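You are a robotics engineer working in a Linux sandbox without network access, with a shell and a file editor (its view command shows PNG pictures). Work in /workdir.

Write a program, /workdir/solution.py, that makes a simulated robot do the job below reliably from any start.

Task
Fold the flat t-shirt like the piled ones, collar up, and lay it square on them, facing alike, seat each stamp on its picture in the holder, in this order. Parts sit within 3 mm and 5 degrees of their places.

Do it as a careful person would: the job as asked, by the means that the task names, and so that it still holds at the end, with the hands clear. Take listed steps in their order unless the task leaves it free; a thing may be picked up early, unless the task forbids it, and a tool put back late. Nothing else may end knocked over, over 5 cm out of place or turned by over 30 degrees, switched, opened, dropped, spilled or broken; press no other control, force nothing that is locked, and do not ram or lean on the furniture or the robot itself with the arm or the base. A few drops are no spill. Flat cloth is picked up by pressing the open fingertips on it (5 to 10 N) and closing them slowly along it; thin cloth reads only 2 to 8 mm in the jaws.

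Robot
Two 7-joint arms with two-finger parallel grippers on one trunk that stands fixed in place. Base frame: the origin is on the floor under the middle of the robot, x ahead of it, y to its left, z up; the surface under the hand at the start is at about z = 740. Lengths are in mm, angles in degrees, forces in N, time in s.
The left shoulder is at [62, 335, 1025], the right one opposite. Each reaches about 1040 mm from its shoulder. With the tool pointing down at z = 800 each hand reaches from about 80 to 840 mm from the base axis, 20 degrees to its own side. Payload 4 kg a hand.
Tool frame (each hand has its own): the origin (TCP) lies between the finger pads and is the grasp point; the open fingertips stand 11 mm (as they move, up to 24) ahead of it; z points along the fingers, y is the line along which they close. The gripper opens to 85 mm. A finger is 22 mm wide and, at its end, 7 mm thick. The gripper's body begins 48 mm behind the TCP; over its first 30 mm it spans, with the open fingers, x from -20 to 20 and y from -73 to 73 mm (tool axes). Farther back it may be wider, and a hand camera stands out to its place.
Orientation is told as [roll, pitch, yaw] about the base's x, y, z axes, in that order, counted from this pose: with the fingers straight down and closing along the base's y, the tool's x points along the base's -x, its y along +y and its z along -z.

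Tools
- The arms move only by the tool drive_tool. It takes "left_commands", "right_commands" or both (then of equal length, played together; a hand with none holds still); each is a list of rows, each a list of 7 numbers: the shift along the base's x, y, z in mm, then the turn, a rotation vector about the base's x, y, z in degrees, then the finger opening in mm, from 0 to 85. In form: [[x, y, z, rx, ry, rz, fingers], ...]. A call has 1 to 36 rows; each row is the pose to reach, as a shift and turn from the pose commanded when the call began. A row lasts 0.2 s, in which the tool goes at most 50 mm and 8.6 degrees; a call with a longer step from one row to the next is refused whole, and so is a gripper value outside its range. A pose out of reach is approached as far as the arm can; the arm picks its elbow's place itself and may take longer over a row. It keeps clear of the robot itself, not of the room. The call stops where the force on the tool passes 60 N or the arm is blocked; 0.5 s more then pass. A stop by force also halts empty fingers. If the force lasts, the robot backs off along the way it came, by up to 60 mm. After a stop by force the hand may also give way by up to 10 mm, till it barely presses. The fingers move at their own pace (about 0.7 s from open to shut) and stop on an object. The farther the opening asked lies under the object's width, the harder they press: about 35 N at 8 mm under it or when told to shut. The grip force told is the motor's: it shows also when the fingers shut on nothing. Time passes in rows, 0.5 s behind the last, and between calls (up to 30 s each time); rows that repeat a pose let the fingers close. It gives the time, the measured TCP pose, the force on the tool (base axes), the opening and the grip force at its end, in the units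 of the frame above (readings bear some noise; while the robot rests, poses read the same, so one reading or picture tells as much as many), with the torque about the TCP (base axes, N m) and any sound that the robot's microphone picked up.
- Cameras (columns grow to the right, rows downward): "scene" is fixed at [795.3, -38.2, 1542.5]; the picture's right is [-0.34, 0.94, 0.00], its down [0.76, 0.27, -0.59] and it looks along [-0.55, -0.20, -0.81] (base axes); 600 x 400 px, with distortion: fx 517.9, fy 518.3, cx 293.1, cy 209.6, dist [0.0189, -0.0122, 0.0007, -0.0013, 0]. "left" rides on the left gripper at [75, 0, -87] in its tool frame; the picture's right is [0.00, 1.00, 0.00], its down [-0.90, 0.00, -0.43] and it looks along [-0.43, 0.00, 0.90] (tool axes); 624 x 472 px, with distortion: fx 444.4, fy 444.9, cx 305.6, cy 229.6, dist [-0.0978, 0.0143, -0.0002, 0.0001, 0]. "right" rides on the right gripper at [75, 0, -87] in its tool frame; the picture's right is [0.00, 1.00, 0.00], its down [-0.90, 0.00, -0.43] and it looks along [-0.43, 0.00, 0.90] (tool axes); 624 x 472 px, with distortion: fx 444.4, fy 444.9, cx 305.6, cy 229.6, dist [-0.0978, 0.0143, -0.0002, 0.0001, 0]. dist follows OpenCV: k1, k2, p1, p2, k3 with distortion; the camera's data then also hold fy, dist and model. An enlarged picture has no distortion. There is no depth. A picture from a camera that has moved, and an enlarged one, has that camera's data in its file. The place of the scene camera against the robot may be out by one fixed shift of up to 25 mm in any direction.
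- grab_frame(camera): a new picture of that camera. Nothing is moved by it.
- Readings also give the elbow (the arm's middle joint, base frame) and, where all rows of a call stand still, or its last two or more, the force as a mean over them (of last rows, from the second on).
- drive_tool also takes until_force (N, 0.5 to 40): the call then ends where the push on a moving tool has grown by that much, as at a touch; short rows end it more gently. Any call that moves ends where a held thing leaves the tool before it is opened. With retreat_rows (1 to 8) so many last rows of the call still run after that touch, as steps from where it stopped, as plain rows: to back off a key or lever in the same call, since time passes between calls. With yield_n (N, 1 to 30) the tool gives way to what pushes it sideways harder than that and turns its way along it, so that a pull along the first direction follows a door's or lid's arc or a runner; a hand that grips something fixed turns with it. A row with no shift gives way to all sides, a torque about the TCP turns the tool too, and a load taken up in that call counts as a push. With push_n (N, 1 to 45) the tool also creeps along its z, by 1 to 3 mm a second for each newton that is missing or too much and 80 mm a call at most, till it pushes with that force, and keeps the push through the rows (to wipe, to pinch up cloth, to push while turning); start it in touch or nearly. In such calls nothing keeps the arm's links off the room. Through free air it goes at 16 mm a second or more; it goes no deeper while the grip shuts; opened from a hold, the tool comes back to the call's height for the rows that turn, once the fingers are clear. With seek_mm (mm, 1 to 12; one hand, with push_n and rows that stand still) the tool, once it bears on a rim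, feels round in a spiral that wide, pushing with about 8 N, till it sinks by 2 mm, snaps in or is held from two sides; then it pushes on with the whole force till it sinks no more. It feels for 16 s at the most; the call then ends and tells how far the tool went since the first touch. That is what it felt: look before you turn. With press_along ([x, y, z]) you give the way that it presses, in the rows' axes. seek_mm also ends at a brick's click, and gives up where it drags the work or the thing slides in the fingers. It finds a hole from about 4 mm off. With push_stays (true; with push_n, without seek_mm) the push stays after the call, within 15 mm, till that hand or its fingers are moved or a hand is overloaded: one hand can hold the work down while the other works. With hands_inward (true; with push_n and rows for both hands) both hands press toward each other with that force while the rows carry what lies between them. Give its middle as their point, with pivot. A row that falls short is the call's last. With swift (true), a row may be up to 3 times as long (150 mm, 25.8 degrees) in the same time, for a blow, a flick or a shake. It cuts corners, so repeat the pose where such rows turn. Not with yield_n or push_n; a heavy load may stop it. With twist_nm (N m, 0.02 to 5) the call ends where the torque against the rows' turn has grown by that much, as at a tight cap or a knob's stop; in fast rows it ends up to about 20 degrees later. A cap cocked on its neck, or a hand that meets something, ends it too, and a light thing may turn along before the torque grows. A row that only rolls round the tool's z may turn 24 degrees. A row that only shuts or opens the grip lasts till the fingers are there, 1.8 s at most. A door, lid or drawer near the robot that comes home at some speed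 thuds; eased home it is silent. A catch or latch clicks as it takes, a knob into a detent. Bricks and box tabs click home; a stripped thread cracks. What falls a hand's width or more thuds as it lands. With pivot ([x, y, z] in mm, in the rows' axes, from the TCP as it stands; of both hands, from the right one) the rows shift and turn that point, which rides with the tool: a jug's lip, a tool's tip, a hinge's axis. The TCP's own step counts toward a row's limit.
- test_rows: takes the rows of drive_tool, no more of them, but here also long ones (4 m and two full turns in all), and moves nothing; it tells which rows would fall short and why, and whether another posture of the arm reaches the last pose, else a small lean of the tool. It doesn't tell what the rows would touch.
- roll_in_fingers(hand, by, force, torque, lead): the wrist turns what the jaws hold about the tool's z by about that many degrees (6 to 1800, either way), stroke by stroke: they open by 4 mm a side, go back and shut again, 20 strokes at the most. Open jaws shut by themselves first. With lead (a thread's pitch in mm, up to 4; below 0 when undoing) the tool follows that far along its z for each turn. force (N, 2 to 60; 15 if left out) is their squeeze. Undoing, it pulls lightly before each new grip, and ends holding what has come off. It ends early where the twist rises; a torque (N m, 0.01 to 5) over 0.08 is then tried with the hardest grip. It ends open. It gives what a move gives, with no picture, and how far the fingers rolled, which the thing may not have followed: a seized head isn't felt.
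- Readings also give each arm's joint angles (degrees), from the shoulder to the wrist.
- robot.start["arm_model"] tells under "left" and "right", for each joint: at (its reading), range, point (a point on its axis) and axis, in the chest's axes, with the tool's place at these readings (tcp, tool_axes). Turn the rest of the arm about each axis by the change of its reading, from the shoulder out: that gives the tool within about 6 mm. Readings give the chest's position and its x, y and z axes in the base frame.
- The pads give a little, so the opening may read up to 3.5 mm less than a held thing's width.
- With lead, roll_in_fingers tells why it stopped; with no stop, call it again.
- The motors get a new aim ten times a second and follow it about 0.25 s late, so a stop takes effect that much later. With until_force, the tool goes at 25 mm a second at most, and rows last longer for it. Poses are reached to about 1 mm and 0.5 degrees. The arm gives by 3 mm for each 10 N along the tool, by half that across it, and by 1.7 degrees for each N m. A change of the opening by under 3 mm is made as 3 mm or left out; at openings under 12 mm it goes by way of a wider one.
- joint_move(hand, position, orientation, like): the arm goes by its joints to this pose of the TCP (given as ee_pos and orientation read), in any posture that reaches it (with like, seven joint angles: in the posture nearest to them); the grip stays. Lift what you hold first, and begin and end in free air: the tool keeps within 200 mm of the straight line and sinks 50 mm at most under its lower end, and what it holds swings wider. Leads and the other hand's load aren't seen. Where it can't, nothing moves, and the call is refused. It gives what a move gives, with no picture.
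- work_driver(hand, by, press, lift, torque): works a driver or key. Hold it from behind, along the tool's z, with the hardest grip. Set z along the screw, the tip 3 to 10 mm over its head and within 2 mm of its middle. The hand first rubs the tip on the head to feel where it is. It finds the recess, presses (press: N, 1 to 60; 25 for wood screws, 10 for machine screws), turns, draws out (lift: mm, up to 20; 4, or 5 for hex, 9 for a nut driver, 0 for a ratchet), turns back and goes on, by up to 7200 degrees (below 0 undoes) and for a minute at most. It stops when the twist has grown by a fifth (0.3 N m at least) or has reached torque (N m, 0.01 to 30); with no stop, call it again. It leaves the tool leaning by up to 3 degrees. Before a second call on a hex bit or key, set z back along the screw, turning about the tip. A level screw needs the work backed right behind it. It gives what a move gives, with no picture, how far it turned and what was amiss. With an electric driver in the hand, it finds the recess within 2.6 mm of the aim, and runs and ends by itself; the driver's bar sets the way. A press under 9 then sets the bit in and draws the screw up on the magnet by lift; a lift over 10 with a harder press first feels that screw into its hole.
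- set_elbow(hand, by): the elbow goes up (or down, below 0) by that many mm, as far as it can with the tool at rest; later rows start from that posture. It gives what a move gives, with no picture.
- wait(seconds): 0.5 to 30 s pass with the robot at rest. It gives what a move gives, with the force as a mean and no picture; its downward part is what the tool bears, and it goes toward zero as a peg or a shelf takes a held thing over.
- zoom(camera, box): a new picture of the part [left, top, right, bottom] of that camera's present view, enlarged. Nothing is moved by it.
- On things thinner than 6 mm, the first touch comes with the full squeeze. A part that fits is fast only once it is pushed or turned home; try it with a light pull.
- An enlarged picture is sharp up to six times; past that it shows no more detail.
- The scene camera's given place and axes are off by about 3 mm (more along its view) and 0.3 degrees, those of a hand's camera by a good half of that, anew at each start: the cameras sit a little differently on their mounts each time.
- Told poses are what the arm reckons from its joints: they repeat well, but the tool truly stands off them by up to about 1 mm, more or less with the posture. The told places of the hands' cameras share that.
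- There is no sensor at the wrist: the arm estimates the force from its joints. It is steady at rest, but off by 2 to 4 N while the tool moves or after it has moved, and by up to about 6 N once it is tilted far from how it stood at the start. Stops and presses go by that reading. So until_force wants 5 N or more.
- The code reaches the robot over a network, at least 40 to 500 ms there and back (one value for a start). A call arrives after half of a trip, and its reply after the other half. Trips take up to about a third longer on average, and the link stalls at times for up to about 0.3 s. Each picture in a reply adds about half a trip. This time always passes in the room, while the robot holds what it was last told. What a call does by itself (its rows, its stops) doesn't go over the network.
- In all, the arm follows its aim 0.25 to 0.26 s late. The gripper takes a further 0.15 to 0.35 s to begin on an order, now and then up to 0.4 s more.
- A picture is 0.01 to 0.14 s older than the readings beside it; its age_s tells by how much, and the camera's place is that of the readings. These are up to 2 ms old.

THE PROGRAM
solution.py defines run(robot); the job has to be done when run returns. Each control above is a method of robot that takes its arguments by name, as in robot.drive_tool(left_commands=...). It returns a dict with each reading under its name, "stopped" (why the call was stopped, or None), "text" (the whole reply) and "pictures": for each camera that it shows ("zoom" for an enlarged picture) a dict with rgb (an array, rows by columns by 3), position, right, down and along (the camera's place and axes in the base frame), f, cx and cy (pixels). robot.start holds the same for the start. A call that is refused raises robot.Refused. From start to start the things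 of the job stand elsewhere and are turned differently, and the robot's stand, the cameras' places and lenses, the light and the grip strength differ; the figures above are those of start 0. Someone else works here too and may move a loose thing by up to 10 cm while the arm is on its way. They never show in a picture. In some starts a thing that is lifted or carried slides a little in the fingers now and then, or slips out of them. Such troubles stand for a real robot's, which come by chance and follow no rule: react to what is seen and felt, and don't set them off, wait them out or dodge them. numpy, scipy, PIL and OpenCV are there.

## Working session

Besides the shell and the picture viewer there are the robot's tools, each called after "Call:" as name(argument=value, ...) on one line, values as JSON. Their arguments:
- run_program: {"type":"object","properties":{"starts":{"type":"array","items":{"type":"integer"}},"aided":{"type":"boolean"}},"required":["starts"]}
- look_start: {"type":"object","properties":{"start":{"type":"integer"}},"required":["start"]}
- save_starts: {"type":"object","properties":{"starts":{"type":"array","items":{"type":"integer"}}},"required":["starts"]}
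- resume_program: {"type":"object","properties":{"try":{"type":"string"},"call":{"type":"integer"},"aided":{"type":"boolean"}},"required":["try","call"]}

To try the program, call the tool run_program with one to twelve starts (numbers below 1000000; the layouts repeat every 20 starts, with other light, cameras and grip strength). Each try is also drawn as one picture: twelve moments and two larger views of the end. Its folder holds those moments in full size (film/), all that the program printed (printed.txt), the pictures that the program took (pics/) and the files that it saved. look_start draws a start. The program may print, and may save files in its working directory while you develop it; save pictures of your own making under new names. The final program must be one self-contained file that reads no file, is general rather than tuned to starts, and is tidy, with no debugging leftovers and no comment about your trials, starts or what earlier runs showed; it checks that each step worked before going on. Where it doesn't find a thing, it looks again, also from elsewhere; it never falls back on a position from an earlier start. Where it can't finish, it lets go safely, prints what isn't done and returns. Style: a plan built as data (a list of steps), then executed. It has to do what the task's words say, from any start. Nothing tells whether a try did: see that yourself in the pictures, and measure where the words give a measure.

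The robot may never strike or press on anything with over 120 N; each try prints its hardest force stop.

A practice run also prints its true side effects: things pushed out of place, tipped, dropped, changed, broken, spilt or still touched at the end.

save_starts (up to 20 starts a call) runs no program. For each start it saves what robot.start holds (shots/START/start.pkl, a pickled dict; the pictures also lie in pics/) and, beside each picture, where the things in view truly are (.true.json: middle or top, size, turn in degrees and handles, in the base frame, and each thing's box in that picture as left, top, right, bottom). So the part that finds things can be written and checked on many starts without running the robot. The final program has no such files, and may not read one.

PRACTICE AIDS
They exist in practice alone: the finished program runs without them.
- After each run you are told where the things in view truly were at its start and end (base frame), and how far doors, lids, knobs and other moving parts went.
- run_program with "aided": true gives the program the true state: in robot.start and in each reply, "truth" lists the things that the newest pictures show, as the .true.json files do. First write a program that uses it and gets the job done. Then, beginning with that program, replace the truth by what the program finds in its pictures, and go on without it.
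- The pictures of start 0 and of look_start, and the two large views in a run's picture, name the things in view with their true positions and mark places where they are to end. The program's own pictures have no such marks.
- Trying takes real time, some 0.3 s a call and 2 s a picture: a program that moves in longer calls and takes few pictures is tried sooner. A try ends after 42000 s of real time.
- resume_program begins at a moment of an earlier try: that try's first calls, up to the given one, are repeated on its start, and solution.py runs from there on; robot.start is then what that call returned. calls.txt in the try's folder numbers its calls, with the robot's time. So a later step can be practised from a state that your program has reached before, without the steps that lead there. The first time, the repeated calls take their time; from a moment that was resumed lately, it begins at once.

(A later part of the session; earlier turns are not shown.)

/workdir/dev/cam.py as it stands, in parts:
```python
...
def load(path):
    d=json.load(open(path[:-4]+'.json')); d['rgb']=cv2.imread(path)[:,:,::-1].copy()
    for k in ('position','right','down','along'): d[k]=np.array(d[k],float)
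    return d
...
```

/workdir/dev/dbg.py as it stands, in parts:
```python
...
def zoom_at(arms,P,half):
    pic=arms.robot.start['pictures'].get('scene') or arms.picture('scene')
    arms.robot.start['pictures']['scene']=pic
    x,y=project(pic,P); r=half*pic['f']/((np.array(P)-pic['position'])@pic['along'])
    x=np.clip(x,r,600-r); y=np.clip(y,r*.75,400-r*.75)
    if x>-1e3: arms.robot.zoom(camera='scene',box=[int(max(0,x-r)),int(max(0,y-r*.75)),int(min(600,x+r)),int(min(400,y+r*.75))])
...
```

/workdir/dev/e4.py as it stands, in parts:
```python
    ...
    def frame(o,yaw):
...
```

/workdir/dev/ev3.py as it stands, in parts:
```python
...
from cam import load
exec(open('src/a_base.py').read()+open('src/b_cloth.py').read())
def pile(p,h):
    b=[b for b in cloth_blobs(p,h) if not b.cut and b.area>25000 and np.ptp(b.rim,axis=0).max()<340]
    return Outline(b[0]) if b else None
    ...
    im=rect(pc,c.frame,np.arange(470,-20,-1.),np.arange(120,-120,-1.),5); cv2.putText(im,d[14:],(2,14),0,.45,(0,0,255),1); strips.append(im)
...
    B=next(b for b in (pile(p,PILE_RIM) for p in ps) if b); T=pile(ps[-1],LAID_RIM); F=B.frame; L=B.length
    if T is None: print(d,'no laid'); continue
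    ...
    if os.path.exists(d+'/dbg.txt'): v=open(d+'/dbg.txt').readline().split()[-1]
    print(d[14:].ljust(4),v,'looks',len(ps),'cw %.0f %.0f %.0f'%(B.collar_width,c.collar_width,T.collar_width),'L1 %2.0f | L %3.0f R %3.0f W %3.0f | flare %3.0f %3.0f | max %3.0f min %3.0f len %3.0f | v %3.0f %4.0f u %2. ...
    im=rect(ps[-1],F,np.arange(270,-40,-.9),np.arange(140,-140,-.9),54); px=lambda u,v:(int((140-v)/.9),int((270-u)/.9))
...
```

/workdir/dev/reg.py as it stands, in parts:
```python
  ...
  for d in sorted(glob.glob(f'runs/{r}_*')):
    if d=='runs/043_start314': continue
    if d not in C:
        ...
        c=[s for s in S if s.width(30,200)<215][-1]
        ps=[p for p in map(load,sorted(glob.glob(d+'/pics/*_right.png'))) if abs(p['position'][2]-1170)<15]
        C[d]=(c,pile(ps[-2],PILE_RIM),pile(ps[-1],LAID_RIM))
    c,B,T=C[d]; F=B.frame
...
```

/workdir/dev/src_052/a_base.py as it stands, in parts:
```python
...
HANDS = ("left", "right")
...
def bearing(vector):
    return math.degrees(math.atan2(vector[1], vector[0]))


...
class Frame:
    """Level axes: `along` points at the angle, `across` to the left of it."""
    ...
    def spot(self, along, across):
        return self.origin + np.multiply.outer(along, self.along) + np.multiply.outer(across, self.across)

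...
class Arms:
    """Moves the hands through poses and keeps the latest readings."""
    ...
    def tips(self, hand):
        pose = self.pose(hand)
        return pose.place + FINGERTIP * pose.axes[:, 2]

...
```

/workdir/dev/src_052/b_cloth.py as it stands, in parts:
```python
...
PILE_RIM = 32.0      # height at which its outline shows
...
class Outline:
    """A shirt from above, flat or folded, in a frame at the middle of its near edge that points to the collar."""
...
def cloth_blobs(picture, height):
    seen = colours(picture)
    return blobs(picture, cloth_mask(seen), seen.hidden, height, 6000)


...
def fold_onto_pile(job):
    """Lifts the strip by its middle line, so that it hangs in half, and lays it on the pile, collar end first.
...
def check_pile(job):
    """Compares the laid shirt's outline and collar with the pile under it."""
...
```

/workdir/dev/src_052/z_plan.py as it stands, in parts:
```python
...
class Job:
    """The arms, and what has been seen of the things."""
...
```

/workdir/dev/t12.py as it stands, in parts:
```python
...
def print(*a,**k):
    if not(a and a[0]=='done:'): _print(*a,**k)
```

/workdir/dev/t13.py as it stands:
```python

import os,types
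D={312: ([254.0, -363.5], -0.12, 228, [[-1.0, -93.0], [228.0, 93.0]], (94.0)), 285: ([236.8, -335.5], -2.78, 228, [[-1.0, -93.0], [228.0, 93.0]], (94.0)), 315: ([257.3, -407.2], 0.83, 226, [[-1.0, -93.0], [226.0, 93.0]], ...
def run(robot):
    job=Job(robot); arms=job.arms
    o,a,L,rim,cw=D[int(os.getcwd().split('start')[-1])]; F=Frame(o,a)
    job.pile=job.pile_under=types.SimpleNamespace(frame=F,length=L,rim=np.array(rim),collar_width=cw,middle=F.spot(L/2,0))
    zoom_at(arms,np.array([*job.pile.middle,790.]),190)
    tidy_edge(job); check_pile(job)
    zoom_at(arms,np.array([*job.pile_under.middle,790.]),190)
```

Call:
run_program(starts=[317,318,319,320,321,322,323,324,325,326,327,328])

```text
start 317: the program ran to its end; ended at 275 s after 141 calls; force stops 0; side effects: none; picture: runs/052_start317/film.png
truly, at the start (base frame, mm): stamped yellow t-shirt middle [539.0, 114.0, 742.0], its own corners (two of the hem, then the upper outer ends) [[306.0, 279.0, 742.0], [309.0, -54.0, 742.0], [656.0, -137.0, 743.0], [652.0, 367.0, 743.0]], the middle of its top edge [742.0, 116.0, 742.0], 100% lying open; wooden coffee stamp middle [344.0, -136.0, 749.0], turned -94.0 degrees; wooden cup stamp middle [423.0, -149.0, 749.0], turned -99.0 degrees; wooden steam stamp middle [521.0, -194.0, 749.0], turned -83.0 degrees; folded yellow t-shirt middle [465.0, -352.0, 771.0], turned -91.0 degrees; folded yellow t-shirt middle [475.0, -350.0, 750.0], turned -94.0 degrees; blue stamp holder middle [660.0, -350.0, 747.0], turned -90.0 degrees; brown ink cube middle [770.0, -400.0, 749.0], turned -90.0 degrees
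truly, at the end (base frame, mm): stamped yellow t-shirt middle [470.0, -349.0, 795.0], its own corners (two of the hem, then the upper outer ends) [[578.0, -313.0, 788.0], [568.0, -381.0, 795.0], [524.0, -315.0, 795.0], [503.0, -377.0, 791.0]], the middle of its top edge [576.0, -349.0, 787.0], 27% lying open; wooden coffee stamp middle [660.0, -350.0, 757.0], turned -90.0 degrees; wooden cup stamp middle [660.0, -412.0, 757.0], turned -90.0 degrees; wooden steam stamp middle [661.0, -288.0, 757.0], turned -90.0 degrees; folded yellow t-shirt middle [465.0, -352.0, 771.0], turned -91.0 degrees; folded yellow t-shirt middle [475.0, -350.0, 750.0], turned -94.0 degrees; blue stamp holder middle [660.0, -350.0, 747.0], turned -90.0 degrees
done: find the pile and the shirt
done: fold the shirt's left side under
done: fold the shirt's right side under
done: fold the shirt in half onto the pile
done: push in what sticks out
laid shirt: edges within 12 mm and size within 16 mm of the pile's, collar 9 mm off its middle
done: check the shirt on the pile
done: take the left hand aside
done: read the pictures in the holder
done: find the stamps
done: seat the stamp of the right pocket
done: seat the stamp of the middle pocket
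done: seat the stamp of the left pocket
done: check the stamps in the holder
done: take the hands clear

start 318: the program ran to its end; ended at 264 s after 147 calls; force stops 0; side effects: none; picture: runs/052_start318/film.png
truly, at the start (base frame, mm): stamped yellow t-shirt middle [493.0, 132.0, 742.0], its own corners (two of the hem, then the upper outer ends) [[257.0, 292.0, 742.0], [266.0, -41.0, 742.0], [615.0, -117.0, 743.0], [601.0, 388.0, 743.0]], the middle of its top edge [696.0, 138.0, 742.0], 100% lying open; wooden coffee stamp middle [252.0, -191.0, 749.0], turned -86.0 degrees; wooden cup stamp middle [333.0, -161.0, 749.0], turned -97.0 degrees; wooden steam stamp middle [419.0, -169.0, 749.0], turned -104.0 degrees; folded yellow t-shirt middle [353.0, -362.0, 771.0], turned -89.0 degrees; blue stamp holder middle [560.0, -350.0, 747.0], turned -90.0 degrees; folded yellow t-shirt middle [363.0, -358.0, 750.0], turned -92.0 degrees; brown ink cube middle [670.0, -400.0, 749.0], turned -90.0 degrees
truly, at the end (base frame, mm): stamped yellow t-shirt middle [353.0, -357.0, 797.0], its own corners (two of the hem, then the upper outer ends) [[464.0, -302.0, 792.0], [442.0, -397.0, 784.0], [394.0, -303.0, 802.0], [391.0, -377.0, 789.0]], the middle of its top edge [461.0, -336.0, 787.0], 25% lying open; wooden coffee stamp middle [560.0, -350.0, 757.0], turned -90.0 degrees; wooden cup stamp middle [560.0, -412.0, 757.0], turned -90.0 degrees; wooden steam stamp middle [560.0, -287.0, 757.0], turned -90.0 degrees; folded yellow t-shirt middle [353.0, -362.0, 771.0], turned -89.0 degrees; folded yellow t-shirt middle [363.0, -358.0, 750.0], turned -92.0 degrees; blue stamp holder middle [560.0, -350.0, 747.0], turned -90.0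 degrees; brown ink cube middle [670.0, -400.0, 749.0], turned -90.0 degrees
done: find the pile and the shirt
done: fold the shirt's left side under
done: fold the shirt's right side under
done: fold the shirt in half onto the pile
done: push in what sticks out
laid shirt: edges within 9 mm and size within 7 mm of the pile's, collar 13 mm off its middle
not done: the collar shows too narrow, so the shirt may not lie smooth
done: check the shirt on the pile
done: take the left hand aside
done: read the pictures in the holder
done: find the stamps
done: seat the stamp of the right pocket
done: seat the stamp of the middle pocket
done: seat the stamp of the left pocket
done: check the stamps in the holder
done: take the hands clear

start 319: the program ran to its end; ended at 287 s after 162 calls; force stops 0; side effects: none; picture: runs/052_start319/film.png
truly, at the start (base frame, mm): stamped yellow t-shirt middle [471.0, 115.0, 742.0], its own corners (two of the hem, then the upper outer ends) [[244.0, 288.0, 742.0], [235.0, -45.0, 742.0], [578.0, -140.0, 743.0], [593.0, 364.0, 743.0]], the middle of its top edge [674.0, 109.0, 742.0], 100% lying open; wooden coffee stamp middle [253.0, -174.0, 749.0], turned -66.0 degrees; wooden cup stamp middle [338.0, -180.0, 749.0], turned -101.0 degrees; wooden steam stamp middle [414.0, -152.0, 749.0], turned -85.0 degrees; folded yellow t-shirt middle [363.0, -350.0, 771.0], turned -93.0 degrees; blue stamp holder middle [560.0, -350.0, 747.0], turned -90.0 degrees; folded yellow t-shirt middle [373.0, -350.0, 750.0], turned -95.0 degrees; brown ink cube middle [670.0, -400.0, 749.0], turned -90.0 degrees
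truly, at the end (base frame, mm): stamped yellow t-shirt middle [366.0, -347.0, 795.0], its own corners (two of the hem, then the upper outer ends) [[473.0, -335.0, 789.0], [463.0, -379.0, 793.0], [398.0, -304.0, 794.0], [420.0, -355.0, 792.0]], the middle of its top edge [477.0, -360.0, 790.0], 25% lying open; wooden coffee stamp middle [561.0, -350.0, 757.0], turned -90.0 degrees; wooden cup stamp middle [561.0, -412.0, 757.0], turned -90.0 degrees; wooden steam stamp middle [561.0, -288.0, 757.0], turned -90.0 degrees; folded yellow t-shirt middle [363.0, -350.0, 771.0], turned -93.0 degrees; folded yellow t-shirt middle [373.0, -350.0, 750.0], turned -95.0 degrees; blue stamp holder middle [560.0, -350.0, 747.0], turned -90.0 degrees; brown ink cube middle [670.0, -400.0, 749.0], turned -90.0 degrees
done: find the pile and the shirt
done: fold the shirt's left side under
done: fold the shirt's right side under
done: fold the shirt in half onto the pile
done: push in what sticks out
laid shirt: edges within 9 mm and size within 8 mm of the pile's, collar 2 mm off its middle
done: check the shirt on the pile
done: take the left hand aside
done: read the pictures in the holder
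done: find the stamps
done: seat the stamp of the right pocket
trying again: a move ended early: stopped in row 10 (right hand): the held thing left the tool; the commanded pose is now the measured one
done: seat the stamp of the middle pocket
done: seat the stamp of the left pocket
done: check the stamps in the holder
done: take the hands clear

start 320: the program ran to its end; ended at 269 s after 138 calls; force stops 0; side effects: none; picture: runs/052_start320/film.png
truly, at the start (base frame, mm): stamped yellow t-shirt middle [465.0, 134.0, 742.0], its own corners (two of the hem, then the upper outer ends) [[227.0, 291.0, 742.0], [240.0, -41.0, 742.0], [590.0, -113.0, 743.0], [569.0, 391.0, 743.0]], the middle of its top edge [668.0, 143.0, 742.0], 100% lying open; wooden coffee stamp middle [284.0, -156.0, 749.0], turned -69.0 degrees; wooden cup stamp middle [356.0, -164.0, 749.0], turned -75.0 degrees; wooden steam stamp middle [457.0, -136.0, 749.0], turned -107.0 degrees; blue stamp holder middle [560.0, -350.0, 747.0], turned -90.0 degrees; folded yellow t-shirt middle [352.0, -352.0, 771.0], turned -93.0 degrees; brown ink cube middle [670.0, -400.0, 749.0], turned -90.0 degrees; folded yellow t-shirt middle [362.0, -353.0, 750.0], turned -96.0 degrees
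truly, at the end (base frame, mm): stamped yellow t-shirt middle [357.0, -351.0, 797.0], its own corners (two of the hem, then the upper outer ends) [[463.0, -299.0, 784.0], [450.0, -406.0, 786.0], [411.0, -306.0, 807.0], [398.0, -404.0, 797.0]], the middle of its top edge [467.0, -365.0, 781.0], 25% lying open; wooden coffee stamp middle [560.0, -349.0, 757.0], turned -89.0 degrees; wooden cup stamp middle [560.0, -413.0, 757.0], turned -89.0 degrees; wooden steam stamp middle [559.0, -288.0, 757.0], turned -90.0 degrees; folded yellow t-shirt middle [352.0, -352.0, 771.0], turned -93.0 degrees; folded yellow t-shirt middle [362.0, -353.0, 750.0], turned -96.0 degrees; blue stamp holder middle [560.0, -350.0, 747.0], turned -90.0 degrees; brown ink cube middle [670.0, -400.0, 749.0], turned -90.0 degrees
done: find the pile and the shirt
done: fold the shirt's left side under
done: fold the shirt's right side under
done: fold the shirt in half onto the pile
done: push in what sticks out
laid shirt: edges within 15 mm and size within 12 mm of the pile's, collar 1 mm off its middle
done: check the shirt on the pile
done: take the left hand aside
done: read the pictures in the holder
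done: find the stamps
done: seat the stamp of the right pocket
done: seat the stamp of the middle pocket
done: seat the stamp of the left pocket
done: check the stamps in the holder
done: take the hands clear

start 321: the program ran to its end; ended at 274 s after 145 calls; force stops 0; side effects: none; picture: runs/052_start321/film.png
truly, at the start (base frame, mm): stamped yellow t-shirt middle [474.0, 112.0, 742.0], its own corners (two of the hem, then the upper outer ends) [[244.0, 281.0, 742.0], [241.0, -52.0, 742.0], [587.0, -141.0, 743.0], [591.0, 363.0, 743.0]], the middle of its top edge [677.0, 110.0, 742.0], 100% lying open; wooden coffee stamp middle [253.0, -170.0, 749.0], turned -78.0 degrees; wooden cup stamp middle [351.0, -132.0, 749.0], turned -97.0 degrees; wooden steam stamp middle [457.0, -132.0, 749.0], turned -97.0 degrees; blue stamp holder middle [560.0, -350.0, 747.0], turned -90.0 degrees; brown ink cube middle [670.0, -400.0, 749.0], turned -90.0 degrees; folded yellow t-shirt middle [344.0, -342.0, 771.0], turned -89.0 degrees; folded yellow t-shirt middle [354.0, -338.0, 750.0], turned -92.0 degrees
truly, at the end (base frame, mm): stamped yellow t-shirt middle [345.0, -341.0, 796.0], its own corners (two of the hem, then the upper outer ends) [[453.0, -309.0, 786.0], [446.0, -367.0, 792.0], [378.0, -285.0, 797.0], [366.0, -401.0, 792.0]], the middle of its top edge [457.0, -328.0, 787.0], 25% lying open; wooden coffee stamp middle [560.0, -350.0, 757.0], turned -90.0 degrees; wooden cup stamp middle [559.0, -413.0, 757.0], turned -90.0 degrees; wooden steam stamp middle [560.0, -289.0, 757.0], turned -91.0 degrees; folded yellow t-shirt middle [344.0, -342.0, 771.0], turned -89.0 degrees; folded yellow t-shirt middle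 [354.0, -338.0, 750.0], turned -92.0 degrees; blue stamp holder middle [559.0, -350.0, 747.0], turned -90.0 degrees; brown ink cube middle [670.0, -400.0, 749.0], turned -90.0 degrees
done: find the pile and the shirt
done: fold the shirt's left side under
done: fold the shirt's right side under
done: fold the shirt in half onto the pile
done: push in what sticks out
laid shirt: edges within 10 mm and size within 10 mm of the pile's, collar 12 mm off its middle
done: check the shirt on the pile
done: take the left hand aside
done: read the pictures in the holder
done: find the stamps
done: seat the stamp of the right pocket
done: seat the stamp of the middle pocket
done: seat the stamp of the left pocket
done: check the stamps in the holder
done: take the hands clear

start 322: the program ran to its end; ended at 247 s after 145 calls; force stops 0; side effects: none; picture: runs/052_start322/film.png
truly, at the start (base frame, mm): stamped yellow t-shirt middle [481.0, 70.0, 742.0], its own corners (two of the hem, then the upper outer ends) [[250.0, 237.0, 742.0], [250.0, -96.0, 742.0], [596.0, -182.0, 743.0], [596.0, 322.0, 743.0]], the middle of its top edge [684.0, 70.0, 742.0], 100% lying open; wooden coffee stamp middle [276.0, -163.0, 749.0], turned -91.0 degrees; wooden cup stamp middle [361.0, -183.0, 749.0], turned -90.0 degrees; wooden steam stamp middle [466.0, -166.0, 749.0], turned -100.0 degrees; folded yellow t-shirt middle [359.0, -340.0, 771.0], turned -97.0 degrees; blue stamp holder middle [560.0, -350.0, 747.0], turned -90.0 degrees; folded yellow t-shirt middle [369.0, -344.0, 750.0], turned -100.0 degrees; brown ink cube middle [670.0, -400.0, 749.0], turned -90.0 degrees
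truly, at the end (base frame, mm): stamped yellow t-shirt middle [362.0, -341.0, 797.0], its own corners (two of the hem, then the upper outer ends) [[466.0, -333.0, 791.0], [453.0, -373.0, 793.0], [425.0, -298.0, 802.0], [406.0, -390.0, 799.0]], the middle of its top edge [469.0, -356.0, 787.0], 25% lying open; wooden coffee stamp middle [561.0, -350.0, 757.0], turned -90.0 degrees; wooden cup stamp middle [560.0, -413.0, 757.0], turned -90.0 degrees; wooden steam stamp middle [561.0, -288.0, 757.0], turned -90.0 degrees; folded yellow t-shirt middle [359.0, -340.0, 771.0], turned -97.0 degrees; folded yellow t-shirt middle [369.0, -344.0, 750.0], turned -100.0 degrees; blue stamp holder middle [560.0, -350.0, 747.0], turned -90.0 degrees; brown ink cube middle [670.0, -400.0, 749.0], turned -90.0 degrees
done: find the pile and the shirt
done: fold the shirt's left side under
done: fold the shirt's right side under
done: fold the shirt in half onto the pile
done: push in what sticks out
laid shirt: edges within 9 mm and size within 7 mm of the pile's, collar 1 mm off its middle
done: check the shirt on the pile
done: take the left hand aside
done: read the pictures in the holder
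done: find the stamps
done: seat the stamp of the right pocket
done: seat the stamp of the middle pocket
done: seat the stamp of the left pocket
done: check the stamps in the holder
done: take the hands clear

start 323: the program ran to its end; ended at 276 s after 153 calls; force stops 0; side effects: none; picture: runs/052_start323/film.png
truly, at the start (base frame, mm): stamped yellow t-shirt middle [618.0, 115.0, 742.0], its own corners (two of the hem, then the upper outer ends) [[382.0, 276.0, 742.0], [391.0, -57.0, 742.0], [739.0, -134.0, 742.0], [726.0, 370.0, 743.0]], the middle of its top edge [821.0, 120.0, 742.0], 100% lying open; wooden coffee stamp middle [372.0, -184.0, 749.0], turned -123.0 degrees; wooden cup stamp middle [460.0, -173.0, 749.0], turned -107.0 degrees; wooden steam stamp middle [550.0, -175.0, 749.0], turned -62.0 degrees; folded yellow t-shirt middle [465.0, -355.0, 771.0], turned -89.0 degrees; folded yellow t-shirt middle [475.0, -351.0, 750.0], turned -91.0 degrees; blue stamp holder middle [660.0, -350.0, 747.0], turned -90.0 degrees; brown ink cube middle [770.0, -400.0, 749.0], turned -90.0 degrees
truly, at the end (base frame, mm): stamped yellow t-shirt middle [464.0, -351.0, 796.0], its own corners (two of the hem, then the upper outer ends) [[579.0, -314.0, 793.0], [568.0, -369.0, 794.0], [497.0, -301.0, 794.0], [505.0, -395.0, 792.0]], the middle of its top edge [574.0, -345.0, 795.0], 25% lying open; wooden coffee stamp middle [660.0, -350.0, 757.0], turned -90.0 degrees; wooden cup stamp middle [661.0, -413.0, 757.0], turned -91.0 degrees; wooden steam stamp middle [661.0, -288.0, 757.0], turned -90.0 degrees; folded yellow t-shirt middle [465.0, -355.0, 771.0], turned -89.0 degrees; folded yellow t-shirt middle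 [475.0, -351.0, 750.0], turned -91.0 degrees; blue stamp holder middle [660.0, -350.0, 747.0], turned -90.0 degrees
done: find the pile and the shirt
done: fold the shirt's left side under
done: fold the shirt's right side under
done: fold the shirt in half onto the pile
done: push in what sticks out
laid shirt: edges within 8 mm and size within 7 mm of the pile's, collar 3 mm off its middle
done: check the shirt on the pile
done: take the left hand aside
done: read the pictures in the holder
done: find the stamps
trying again: the fingers missed the stamp
done: seat the stamp of the right pocket
done: seat the stamp of the middle pocket
done: seat the stamp of the left pocket
done: check the stamps in the holder
done: take the hands clear

start 324: the program ran to its end; ended at 275 s after 138 calls; force stops 0; side effects: none; picture: runs/052_start324/film.png
truly, at the start (base frame, mm): stamped yellow t-shirt middle [490.0, 140.0, 742.0], its own corners (two of the hem, then the upper outer ends) [[258.0, 306.0, 742.0], [259.0, -27.0, 742.0], [606.0, -112.0, 743.0], [604.0, 393.0, 743.0]], the middle of its top edge [693.0, 141.0, 742.0], 100% lying open; wooden coffee stamp middle [259.0, -128.0, 749.0], turned -92.0 degrees; wooden cup stamp middle [374.0, -185.0, 749.0], turned -91.0 degrees; wooden steam stamp middle [454.0, -160.0, 749.0], turned -83.0 degrees; blue stamp holder middle [560.0, -350.0, 747.0], turned -90.0 degrees; folded yellow t-shirt middle [359.0, -355.0, 771.0], turned -84.0 degrees; folded yellow t-shirt middle [371.0, -347.0, 750.0], turned -87.0 degrees; brown ink cube middle [670.0, -400.0, 749.0], turned -90.0 degrees
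truly, at the end (base frame, mm): stamped yellow t-shirt middle [356.0, -354.0, 798.0], its own corners (two of the hem, then the upper outer ends) [[454.0, -283.0, 789.0], [460.0, -386.0, 788.0], [402.0, -303.0, 811.0], [406.0, -375.0, 791.0]], the middle of its top edge [453.0, -367.0, 783.0], 24% lying open; wooden coffee stamp middle [560.0, -351.0, 757.0], turned -90.0 degrees; wooden cup stamp middle [561.0, -413.0, 757.0], turned -90.0 degrees; wooden steam stamp middle [560.0, -288.0, 757.0], turned -90.0 degrees; folded yellow t-shirt middle [359.0, -355.0, 771.0], turned -84.0 degrees; folded yellow t-shirt middle [371.0, -347.0, 750.0], turned -87.0 degrees; blue stamp holder middle [560.0, -350.0, 747.0], turned -90.0 degrees; brown ink cube middle [670.0, -400.0, 749.0], turned -90.0 degrees
done: find the pile and the shirt
done: fold the shirt's left side under
done: fold the shirt's right side under
done: fold the shirt in half onto the pile
done: push in what sticks out
laid shirt: edges within 8 mm and size within 11 mm of the pile's, collar 9 mm off its middle
not done: the collar shows too narrow, so the shirt may not lie smooth
done: check the shirt on the pile
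done: take the left hand aside
done: read the pictures in the holder
done: find the stamps
done: seat the stamp of the right pocket
done: seat the stamp of the middle pocket
done: seat the stamp of the left pocket
done: check the stamps in the holder
done: take the hands clear

start 325: the program ran to its end; ended at 250 s after 152 calls; force stops 0; side effects: none; picture: runs/052_start325/film.png
truly, at the start (base frame, mm): stamped yellow t-shirt middle [481.0, 70.0, 742.0], its own corners (two of the hem, then the upper outer ends) [[249.0, 237.0, 742.0], [250.0, -96.0, 742.0], [596.0, -182.0, 743.0], [596.0, 323.0, 743.0]], the middle of its top edge [684.0, 70.0, 742.0], 100% lying open; wooden coffee stamp middle [275.0, -162.0, 749.0], turned -122.0 degrees; wooden cup stamp middle [366.0, -188.0, 749.0], turned -78.0 degrees; wooden steam stamp middle [437.0, -157.0, 749.0], turned -69.0 degrees; folded yellow t-shirt middle [346.0, -345.0, 771.0], turned -92.0 degrees; blue stamp holder middle [560.0, -350.0, 747.0], turned -90.0 degrees; folded yellow t-shirt middle [356.0, -344.0, 750.0], turned -95.0 degrees; brown ink cube middle [670.0, -400.0, 749.0], turned -90.0 degrees
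truly, at the end (base frame, mm): stamped yellow t-shirt middle [346.0, -344.0, 794.0], its own corners (two of the hem, then the upper outer ends) [[460.0, -296.0, 786.0], [458.0, -377.0, 793.0], [369.0, -298.0, 794.0], [374.0, -399.0, 790.0]], the middle of its top edge [454.0, -347.0, 790.0], 25% lying open; wooden coffee stamp middle [560.0, -350.0, 757.0], turned -90.0 degrees; wooden cup stamp middle [561.0, -411.0, 757.0], turned -89.0 degrees; wooden steam stamp middle [560.0, -287.0, 757.0], turned -90.0 degrees; folded yellow t-shirt middle [344.0, -348.0, 771.0], turned -95.0 degrees; folded yellow t-shirt middle [354.0, -350.0, 750.0], turned -97.0 degrees; blue stamp holder middle [560.0, -350.0, 747.0], turned -90.0 degrees; brown ink cube middle [670.0, -400.0, 749.0], turned -90.0 degrees
done: find the pile and the shirt
done: fold the shirt's left side under
done: fold the shirt's right side under
done: fold the shirt in half onto the pile
done: push in what sticks out
laid shirt: edges within 7 mm and size within 13 mm of the pile's, collar 1 mm off its middle
done: check the shirt on the pile
done: take the left hand aside
done: read the pictures in the holder
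done: find the stamps
done: seat the stamp of the right pocket
done: seat the stamp of the middle pocket
done: seat the stamp of the left pocket
done: check the stamps in the holder
done: take the hands clear

start 326: the program ran to its end; ended at 253 s after 138 calls; force stops 0; side effects: none; picture: runs/052_start326/film.png
truly, at the start (base frame, mm): stamped yellow t-shirt middle [591.0, 140.0, 742.0], its own corners (two of the hem, then the upper outer ends) [[370.0, 320.0, 742.0], [350.0, -13.0, 742.0], [691.0, -119.0, 743.0], [720.0, 385.0, 743.0]], the middle of its top edge [794.0, 128.0, 742.0], 100% lying open; wooden coffee stamp middle [366.0, -186.0, 749.0], turned -71.0 degrees; wooden cup stamp middle [435.0, -152.0, 749.0], turned -93.0 degrees; wooden steam stamp middle [546.0, -167.0, 749.0], turned -73.0 degrees; folded yellow t-shirt middle [458.0, -348.0, 771.0], turned -89.0 degrees; folded yellow t-shirt middle [468.0, -344.0, 750.0], turned -92.0 degrees; blue stamp holder middle [660.0, -350.0, 747.0], turned -90.0 degrees; brown ink cube middle [770.0, -400.0, 749.0], turned -90.0 degrees
truly, at the end (base frame, mm): stamped yellow t-shirt middle [456.0, -345.0, 796.0], its own corners (two of the hem, then the upper outer ends) [[564.0, -298.0, 786.0], [557.0, -353.0, 794.0], [482.0, -304.0, 794.0], [497.0, -376.0, 792.0]], the middle of its top edge [569.0, -351.0, 790.0], 25% lying open; wooden coffee stamp middle [661.0, -349.0, 757.0], turned -90.0 degrees; wooden cup stamp middle [659.0, -411.0, 757.0], turned -90.0 degrees; wooden steam stamp middle [660.0, -288.0, 757.0], turned -90.0 degrees; folded yellow t-shirt middle [458.0, -348.0, 771.0], turned -89.0 degrees; folded yellow t-shirt middle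 [468.0, -344.0, 750.0], turned -92.0 degrees; blue stamp holder middle [660.0, -350.0, 747.0], turned -90.0 degrees
done: find the pile and the shirt
done: fold the shirt's left side under
done: fold the shirt's right side under
done: fold the shirt in half onto the pile
done: push in what sticks out
laid shirt: edges within 9 mm and size within 6 mm of the pile's, collar 8 mm off its middle
done: check the shirt on the pile
done: take the left hand aside
done: read the pictures in the holder
done: find the stamps
done: seat the stamp of the right pocket
done: seat the stamp of the middle pocket
done: seat the stamp of the left pocket
done: check the stamps in the holder
done: take the hands clear

start 327: the program ran to its end; ended at 231 s after 136 calls; force stops 0; side effects: none; picture: runs/052_start327/film.png
truly, at the start (base frame, mm): stamped yellow t-shirt middle [516.0, 129.0, 742.0], its own corners (two of the hem, then the upper outer ends) [[276.0, 283.0, 742.0], [294.0, -49.0, 742.0], [644.0, -116.0, 743.0], [617.0, 387.0, 743.0]], the middle of its top edge [719.0, 140.0, 742.0], 100% lying open; wooden coffee stamp middle [324.0, -187.0, 749.0], turned -81.0 degrees; wooden cup stamp middle [393.0, -164.0, 749.0], turned -81.0 degrees; wooden steam stamp middle [477.0, -127.0, 749.0], turned -92.0 degrees; folded yellow t-shirt middle [390.0, -349.0, 771.0], turned -88.0 degrees; folded yellow t-shirt middle [400.0, -344.0, 750.0], turned -91.0 degrees; blue stamp holder middle [610.0, -350.0, 747.0], turned -90.0 degrees; brown ink cube middle [720.0, -400.0, 749.0], turned -90.0 degrees
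truly, at the end (base frame, mm): stamped yellow t-shirt middle [389.0, -355.0, 796.0], its own corners (two of the hem, then the upper outer ends) [[494.0, -328.0, 795.0], [490.0, -367.0, 797.0], [445.0, -307.0, 797.0], [440.0, -387.0, 796.0]], the middle of its top edge [500.0, -364.0, 796.0], 25% lying open; wooden coffee stamp middle [611.0, -350.0, 757.0], turned -91.0 degrees; wooden cup stamp middle [611.0, -412.0, 757.0], turned -90.0 degrees; wooden steam stamp middle [610.0, -289.0, 757.0], turned -91.0 degrees; folded yellow t-shirt middle [390.0, -349.0, 771.0], turned -88.0 degrees; folded yellow t-shirt middle [400.0, -344.0, 750.0], turned -91.0 degrees; blue stamp holder middle [611.0, -350.0, 747.0], turned -90.0 degrees; brown ink cube middle [720.0, -400.0, 749.0], turned -90.0 degrees
done: find the pile and the shirt
done: fold the shirt's left side under
done: fold the shirt's right side under
done: fold the shirt in half onto the pile
done: push in what sticks out
laid shirt: edges within 16 mm and size within 12 mm of the pile's, collar 4 mm off its middle
done: check the shirt on the pile
done: take the left hand aside
done: read the pictures in the holder
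done: find the stamps
done: seat the stamp of the right pocket
done: seat the stamp of the middle pocket
done: seat the stamp of the left pocket
done: check the stamps in the holder
done: take the hands clear

start 328: the program ran to its end; ended at 268 s after 162 calls; force stops 0; side effects: none; picture: runs/052_start328/film.png
truly, at the start (base frame, mm): stamped yellow t-shirt middle [481.0, 70.0, 742.0], its own corners (two of the hem, then the upper outer ends) [[250.0, 237.0, 742.0], [250.0, -96.0, 742.0], [596.0, -182.0, 743.0], [596.0, 322.0, 743.0]], the middle of its top edge [684.0, 70.0, 742.0], 100% lying open; wooden coffee stamp middle [246.0, -189.0, 749.0], turned -91.0 degrees; wooden cup stamp middle [349.0, -174.0, 749.0], turned -61.0 degrees; wooden steam stamp middle [450.0, -151.0, 749.0], turned -95.0 degrees; folded yellow t-shirt middle [358.0, -347.0, 771.0], turned -94.0 degrees; folded yellow t-shirt middle [368.0, -348.0, 750.0], turned -97.0 degrees; blue stamp holder middle [560.0, -350.0, 747.0], turned -90.0 degrees; brown ink cube middle [670.0, -400.0, 749.0], turned -90.0 degrees
truly, at the end (base frame, mm): stamped yellow t-shirt middle [358.0, -343.0, 796.0], its own corners (two of the hem, then the upper outer ends) [[462.0, -319.0, 790.0], [467.0, -380.0, 788.0], [383.0, -294.0, 798.0], [393.0, -403.0, 792.0]], the middle of its top edge [467.0, -340.0, 787.0], 24% lying open; wooden coffee stamp middle [560.0, -350.0, 757.0], turned -90.0 degrees; wooden cup stamp middle [560.0, -412.0, 757.0], turned -89.0 degrees; wooden steam stamp middle [559.0, -288.0, 757.0], turned -90.0 degrees; folded yellow t-shirt middle [358.0, -347.0, 771.0], turned -94.0 degrees; folded yellow t-shirt middle [368.0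, -348.0, 750.0], turned -97.0 degrees; blue stamp holder middle [560.0, -350.0, 747.0], turned -90.0 degrees; brown ink cube middle [670.0, -400.0, 749.0], turned -90.0 degrees
done: find the pile and the shirt
done: fold the shirt's left side under
done: fold the shirt's right side under
done: fold the shirt in half onto the pile
done: push in what sticks out
laid shirt: edges within 12 mm and size within 12 mm of the pile's, collar 1 mm off its middle
not done: the collar shows too narrow, so the shirt may not lie smooth
done: check the shirt on the pile
done: take the left hand aside
done: read the pictures in the holder
done: find the stamps
done: seat the stamp of the right pocket
trying again: the stamp has slipped
done: seat the stamp of the middle pocket
done: seat the stamp of the left pocket
done: check the stamps in the holder
done: take the hands clear
```

```bash
cd /workdir && python3 - <<'EOF'
s=open('dev/ev3.py').read()
s=s.replace("""    ps=[p for p in map(load,sorted(glob.glob(d+'/pics/*_right.png'))) if abs(p['position'][2]-1170)<15]
    B=pile(ps[-2],PILE_RIM);""","""    lastleft=max(f for f in glob.glob(d+'/pics/*_left.png') if abs(load(f)['position'][2]-1310)<15)
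    ps=[p for p in map(load,sorted(f for f in glob.glob(d+'/pics/*_right.png') if f>lastleft)) if abs(p['position'][2]-1170)<15]
    B=next(b for b in (pile(p,PILE_RIM) for p in ps) if b);""")
s=s.replace("print(d[14:].ljust(4),v,","print(d[14:].ljust(4),v,'looks',len(ps),'cw %.0f %.0f %.0f'%(B.collar_width,c.collar_width,T.collar_width),")
open('dev/ev3.py','w').write(s)
EOF
python3 dev/ev3.py 052 | cut -c1-160
```

```text
317   looks 4 cw 94 102 102 L1 85 | L  85 R  92 W 176 | flare   3  15 | max 200 min 172 len 232 | v  98 -103 u  6 12 | col   9 ang -2.3
318   looks 3 cw 94 102 80 L1 84 | L  65 R  89 W 155 | flare  12  18 | max 189 min 160 len 238 | v  98  -91 u  1  9 | col  13 ang -0.2
319   looks 3 cw 90 94 100 L1 83 | L  83 R  79 W 162 | flare   9  10 | max 175 min 159 len 229 | v  88  -87 u  6  9 | col  -2 ang -1.1
320   looks 3 cw 90 106 100 L1 86 | L  80 R  83 W 162 | flare  17  12 | max 191 min 161 len 241 | v  93  -98 u  1 15 | col   1 ang -2.5
321   looks 3 cw 94 106 104 L1 82 | L  76 R  87 W 163 | flare   6  14 | max 179 min 158 len 238 | v  91  -87 u -2 10 | col  12 ang -0.3
322   looks 3 cw 92 108 104 L1 84 | L  79 R  81 W 160 | flare  12  14 | max 191 min 158 len 236 | v  94  -97 u  1  9 | col   1 ang -1.5
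323   looks 3 cw 92 104 106 L1 83 | L  65 R  90 W 154 | flare  18   8 | max 180 min 159 len 231 | v  93  -87 u  1  8 | col   3 ang  0.4
324   looks 3 cw 94 100 88 L1 87 | L  82 R  85 W 167 | flare  -0  17 | max 192 min 162 len 243 | v  95  -98 u -9  3 | col   9 ang -1.4
325   looks 4 cw 92 104 106 L1 87 | L  80 R  84 W 164 | flare  12  16 | max 188 min 162 len 243 | v  97  -91 u -7  7 | col   1 ang  0.6
326   looks 3 cw 92 104 102 L1 85 | L  76 R  84 W 160 | flare  24   3 | max 186 min 161 len 232 | v  99  -87 u  2  9 | col  -8 ang  1.2
327   looks 3 cw 92 104 108 L1 90 | L  91 R  73 W 163 | flare  15  17 | max 196 min 165 len 234 | v  88 -108 u -2  4 | col  -4 ang -4.2
328   looks 3 cw 92 104 86 L1 84 | L  75 R  85 W 160 | flare  12  15 | max 184 min 159 len 239 | v  99  -85 u -1 12 | col   1 ang  1.6
052 mean [ 85.1  78.1  84.2 162.2  11.7  13.2 187.7 161.2 236.4  94.3 -93.4  -0.1   9.    3.   -0.8]
052 sd   [2.2 7.1 5.  5.5 6.5 4.2 7.  3.9 4.6 3.7 7.  4.3 3.2 6.2 1.6]
```

View /workdir/dev/m.jpg

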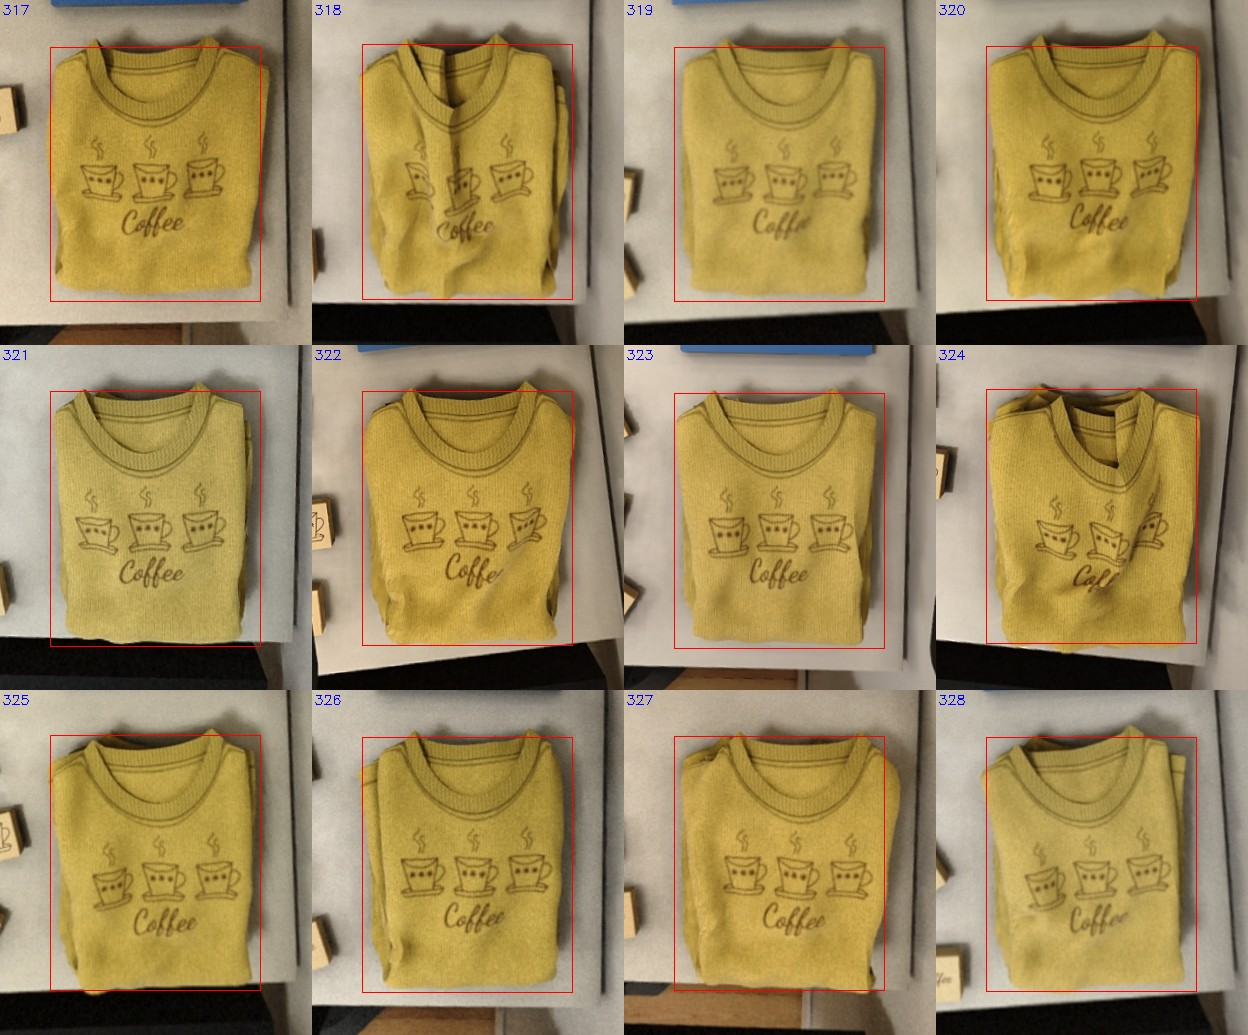

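```bash
cd /workdir && for d in 052_start318 052_start324 045_start300; do echo $d; sed -n 38,58p runs/$d/calls.txt | awk '{printf "%s:%s:%s ",$1,$2,substr($4,1,1)}'; echo; done; grep -h "^     J\|#_j" runs/045_start300/dbg.txt | sed -n '/t128/,/t141/p' | cut -c1-150; python3 dev/reg.py 045 >/dev/null; cat dev/kin.py | head -40
```

```text
052_start318
38:94.9:g 39:95.8:d 40:96.0:g 41:100.4:d 42:103.0:d 43:103.1:g 44:103.4:g 45:104.9:d 46:115.8:d 47:118.8:d 48:122.5:d 49:125.6:d 50:127.4:d 51:128.7:d 52:129.9:d 53:132.2:d 54:137.4:d 55:140.3:d 56:140.4:g 57:141.4:d 58:141.5:g 
052_start324
38:98.9:g 39:100.8:d 40:101.2:g 41:105.8:d 42:109.2:d 43:109.5:g 44:110.1:g 45:111.9:d 46:118.3:d 47:121.6:d 48:125.2:d 49:128.5:d 50:131.3:d 51:133.6:d 52:135.2:d 53:136.8:d 54:142.0:d 55:144.8:d 56:145.2:g 57:146.5:d 58:146.8:g 
045_start300
38:103.1:g 39:107.4:d 40:110.2:d 41:110.7:g 42:111.4:g 43:113.4:d 44:124.6:d 45:128.1:d 46:132.8:d 47:136.2:d 48:139.2:d 49:140.8:d 50:142.3:d 51:144.2:d 52:150.0:d 53:153.2:d 54:153.7:g 55:156.1:d 56:158.1:d 57:158.5:g 58:159.2:z 
  #_j t128 w931 l 457 180 1013 F 2 1 0 op 7.6 E 92 337 1444 j7 -53 | r 457 110 1005 F -1 1 2 op 7.2 E 85 -48 1336 j7 -124 
     J [87, 42, 60, 69, -22, 73, -124]
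  #_j t133 w1025 l 510 -330 1015 F 1 1 1 op 7.6 E 242 94 1322 j7 -126 | r 507 -397 1010 F -2 1 1 op 7.2 E 138 -258 1432 j7 -68 
     J [48, 14, 68, 104, -17, 54, -68]
  #_j t136 w1099 l 369 -322 868 F 2 0 0 op 7.2 E 244 87 1315 j7 -123 | r 364 -390 863 F -0 1 -0 op 7.2 E 185 -239 1416 j7 -58 
     J [39, 21, 60, 126, -22, 44, -58]
  #_j t139 w1163 l 287 -317 808 F 2 2 1 op 7.2 E 284 80 1278 j7 -121 | r 283 -386 803 F -0 1 -1 op 6.8 E 269 -215 1372 j7 -51 
     J [31, 34, 54, 130, -26, 48, -51]
  #_j t141 w1192 l 287 -318 807 F 2 1 1 op 26.2 E 285 80 1278 j7 -121 | r 282 -385 803 F -0 1 -2 op 25.8 E 268 -215 1372 j7 -51 
import pickle,numpy as np
from scipy.spatial.transform import Rotation as Rot
from scipy.optimize import least_squares
M=pickle.load(open('/workdir/shots/0/start.pkl','rb'))['arm_model']
def fk(h,q):
    m=M[h]; P=np.array(m['point']+[m['tcp']],float); A=np.array(m['axis']); T=np.array(m['tool_axes']).T
    for i in range(7):
        R=Rot.from_rotvec(A[i]/np.linalg.norm(A[i])*np.radians(q[i]-m['at'][i])).as_matrix()
        P[i+1:]=(P[i+1:]-P[i])@R.T+P[i]; A[i+1:]=A[i+1:]@R.T; T=R@T
    return P+[0,0,1024.8],T
def ik(h,p,R,q0):
    lo,hi=np.array(M[h]['range']).T
    def f(q):
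        P,T=fk(h,q); return np.r_[P[-1]-p,Rot.from_matrix(T@R.T).as_rotvec()*300,0.02*q[2],0.02*q[4]]
    r=least_squares(f,np.clip(q0,lo+1,hi-1),bounds=(lo,hi)); return r.x,np.linalg.norm(r.fun[:6])
```

```bash
cd /workdir && cat > dev/mk14.py <<'EOF'
"""usage: mk14.py 'python lines overriding things' : builds a resume program that starts after the lift"""
import sys,glob,os,pickle; sys.path.insert(0,'dev')
from cam import load
exec(open('src/a_base.py').read()+open('src/b_cloth.py').read())
if not os.path.exists('dev/p14.pkl'):
    D={}
    for d in ('runs/052_start318','runs/052_start324','runs/045_start300','runs/043_start314'):
        last=max(f for f in glob.glob(d+'/pics/*_left.png') if abs(load(f)['position'][2]-1310)<15)
        p=[p for p in map(load,sorted(f for f in glob.glob(d+'/pics/*_right.png') if f>last)) if abs(p['position'][2]-1170)<15][0]
        B=Outline([b for b in cloth_blobs(p,PILE_RIM) if not b.cut and b.area>25000 and np.ptp(b.rim,axis=0).max()<340][0])
        D[int(d[-3:])]=(B.frame.origin.round(1).tolist(),round(float(B.frame.angle),2),round(float(B.length),1),[B.rim.min(0).round().tolist(),B.rim.max(0).round().tolist()],float(B.collar_width))
    pickle.dump(D,open('dev/p14.pkl','wb'))
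D=pickle.load(open('dev/p14.pkl','rb'))
open('dev/t14.py','w').write('''
import os,types
D=%s
def _pm(job):
    a=job.arms; a.asked={h:0.0 for h in HANDS}
    l,r=a.tips('left')[:2],a.tips('right')[:2]
    F=Frame((l+r)/2,bearing(l-r)-90); job.skip=True
    return F
pinch_middle=_pm
_go=Arms.go; _S=[0]
def _go2(self,*w,**k):
    if _S[0]==0: _S[0]=1; return _see(self)
    _go(self,*w,**k)
    if self.asked['left']==0: _see(self)
def _see(a):
    t=(a.tips('left')+a.tips('right'))/2; t[2]=max(t[2]-110,800); t[0]+=60*(t[2]<830)
    zoom_at(a,t,190); print('elbow',np.round(np.subtract(a.readings['right_elbow'],[62,-335,0])),'tips',a.tips('right').round())
Arms.go=_go2
%s
def run(robot):
    job=Job(robot); arms=job.arms
    o,a,L,rim,cw=D[int(os.getcwd().split('start')[-1])]; F=Frame(o,a)
    job.pile=types.SimpleNamespace(frame=F,length=L,rim=np.array(rim),collar_width=cw,middle=F.spot(L/2,0))
    fold_onto_pile(job); check_pile(job)
''' % (D,sys.argv[1]))
os.system('./build.sh dbg.py t14.py')
EOF
cat > dev/pv2.py <<'EOF'
import cv2,glob,sys,numpy as np
rows=[]
for r in sys.argv[1:]:
    d=glob.glob(f'runs/{r}_*')[0]; fs=sorted(glob.glob(d+'/pics/*.png'))
    z=[f for f in fs if 'zoom' in f][:5]; R=[f for f in fs if 'right' in f]
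    t=[cv2.resize(cv2.imread(f),(320,240))[:,30:290] for f in z]; t+=[t[0]*0]*(5-len(t))
    rows.append(np.hstack(t+[cv2.resize(cv2.imread(R[-1])[70:350,172:452],(240,240))]))
    rows[-1]=np.clip(rows[-1]*(210/np.percentile(rows[-1],97)),0,255).astype(np.uint8)
cv2.imwrite('dev/c.jpg',np.vstack(rows))
EOF
python3 dev/mk14.py 'WRIST_AHEAD=0.0'
```

```text
(no output)
```

Call:
resume_program(try="052_start318", call=47, aided=true)

```text
start 318: the program ran to its end; ended at 142 s after 14 calls; force stops 0; side effects: none; picture: runs/053_start318/film.png
truly, at the start (base frame, mm): stamped yellow t-shirt middle [493.0, 132.0, 742.0], its own corners (two of the hem, then the upper outer ends) [[257.0, 292.0, 742.0], [266.0, -41.0, 742.0], [615.0, -117.0, 743.0], [601.0, 388.0, 743.0]], the middle of its top edge [696.0, 138.0, 742.0], 100% lying open; wooden coffee stamp middle [252.0, -191.0, 749.0], turned -86.0 degrees; wooden cup stamp middle [333.0, -161.0, 749.0], turned -97.0 degrees; wooden steam stamp middle [419.0, -169.0, 749.0], turned -104.0 degrees; folded yellow t-shirt middle [353.0, -362.0, 771.0], turned -89.0 degrees; blue stamp holder middle [560.0, -350.0, 747.0], turned -90.0 degrees; folded yellow t-shirt middle [363.0, -358.0, 750.0], turned -92.0 degrees; brown ink cube middle [670.0, -400.0, 749.0], turned -90.0 degrees
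truly, at the end (base frame, mm): stamped yellow t-shirt middle [353.0, -355.0, 797.0], its own corners (two of the hem, then the upper outer ends) [[466.0, -302.0, 793.0], [448.0, -401.0, 784.0], [393.0, -301.0, 799.0], [394.0, -373.0, 789.0]], the middle of its top edge [455.0, -329.0, 783.0], 25% lying open; wooden coffee stamp middle [252.0, -191.0, 749.0], turned -86.0 degrees; wooden cup stamp middle [333.0, -161.0, 749.0], turned -97.0 degrees; wooden steam stamp middle [419.0, -169.0, 749.0], turned -104.0 degrees; folded yellow t-shirt middle [353.0, -362.0, 771.0], turned -89.0 degrees; folded yellow t-shirt middle [363.0, -358.0, 750.0], turned -92.0 degrees; blue stamp holder middle [560.0, -350.0, 747.0], turned -90.0 degrees; brown ink cube middle [670.0, -400.0, 749.0], turned -90.0 degrees
elbow [  48.  297. 1323.] tips [ 491.  103. 1005.]
elbow [  28.   36. 1443.] tips [ 519. -392. 1010.]
elbow [ 127.  103. 1413.] tips [ 377. -393.  862.]
elbow [ 215.  129. 1363.] tips [ 295. -394.  803.]
laid shirt: edges within 7 mm and size within 6 mm of the pile's, collar 14 mm off its middle
not done: the collar shows too narrow, so the shirt may not lie smooth
```

Call:
resume_program(try="052_start324", call=47, aided=true)

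```text
start 324: the program ran to its end; ended at 149 s after 14 calls; force stops 0; side effects: none; picture: runs/054_start324/film.png
truly, at the start (base frame, mm): stamped yellow t-shirt middle [490.0, 140.0, 742.0], its own corners (two of the hem, then the upper outer ends) [[258.0, 306.0, 742.0], [259.0, -27.0, 742.0], [606.0, -112.0, 743.0], [604.0, 393.0, 743.0]], the middle of its top edge [693.0, 141.0, 742.0], 100% lying open; wooden coffee stamp middle [259.0, -128.0, 749.0], turned -92.0 degrees; wooden cup stamp middle [374.0, -185.0, 749.0], turned -91.0 degrees; wooden steam stamp middle [454.0, -160.0, 749.0], turned -83.0 degrees; blue stamp holder middle [560.0, -350.0, 747.0], turned -90.0 degrees; folded yellow t-shirt middle [359.0, -355.0, 771.0], turned -84.0 degrees; folded yellow t-shirt middle [371.0, -347.0, 750.0], turned -87.0 degrees; brown ink cube middle [670.0, -400.0, 749.0], turned -90.0 degrees
truly, at the end (base frame, mm): stamped yellow t-shirt middle [356.0, -352.0, 797.0], its own corners (two of the hem, then the upper outer ends) [[452.0, -274.0, 790.0], [463.0, -378.0, 792.0], [402.0, -301.0, 809.0], [403.0, -372.0, 787.0]], the middle of its top edge [454.0, -367.0, 783.0], 25% lying open; wooden coffee stamp middle [259.0, -128.0, 749.0], turned -92.0 degrees; wooden cup stamp middle [374.0, -185.0, 749.0], turned -91.0 degrees; wooden steam stamp middle [454.0, -160.0, 749.0], turned -83.0 degrees; folded yellow t-shirt middle [359.0, -355.0, 771.0], turned -84.0 degrees; folded yellow t-shirt middle [371.0, -347.0, 750.0], turned -87.0 degrees; blue stamp holder middle [560.0, -350.0, 747.0], turned -90.0 degrees; brown ink cube middle [670.0, -400.0, 749.0], turned -90.0 degrees
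elbow [  42.  296. 1326.] tips [ 479.  110. 1005.]
elbow [  27.   31. 1444.] tips [ 522. -368. 1011.]
elbow [ 123.   97. 1416.] tips [ 381. -383.  863.]
elbow [ 210.  129. 1366.] tips [ 300. -393.  802.]
laid shirt: edges within 7 mm and size within 11 mm of the pile's, collar 2 mm off its middle
not done: the collar shows too narrow, so the shirt may not lie smooth
```

```bash
cd /workdir; python3 dev/pv2.py 053 054
```

```text
(no output)
```

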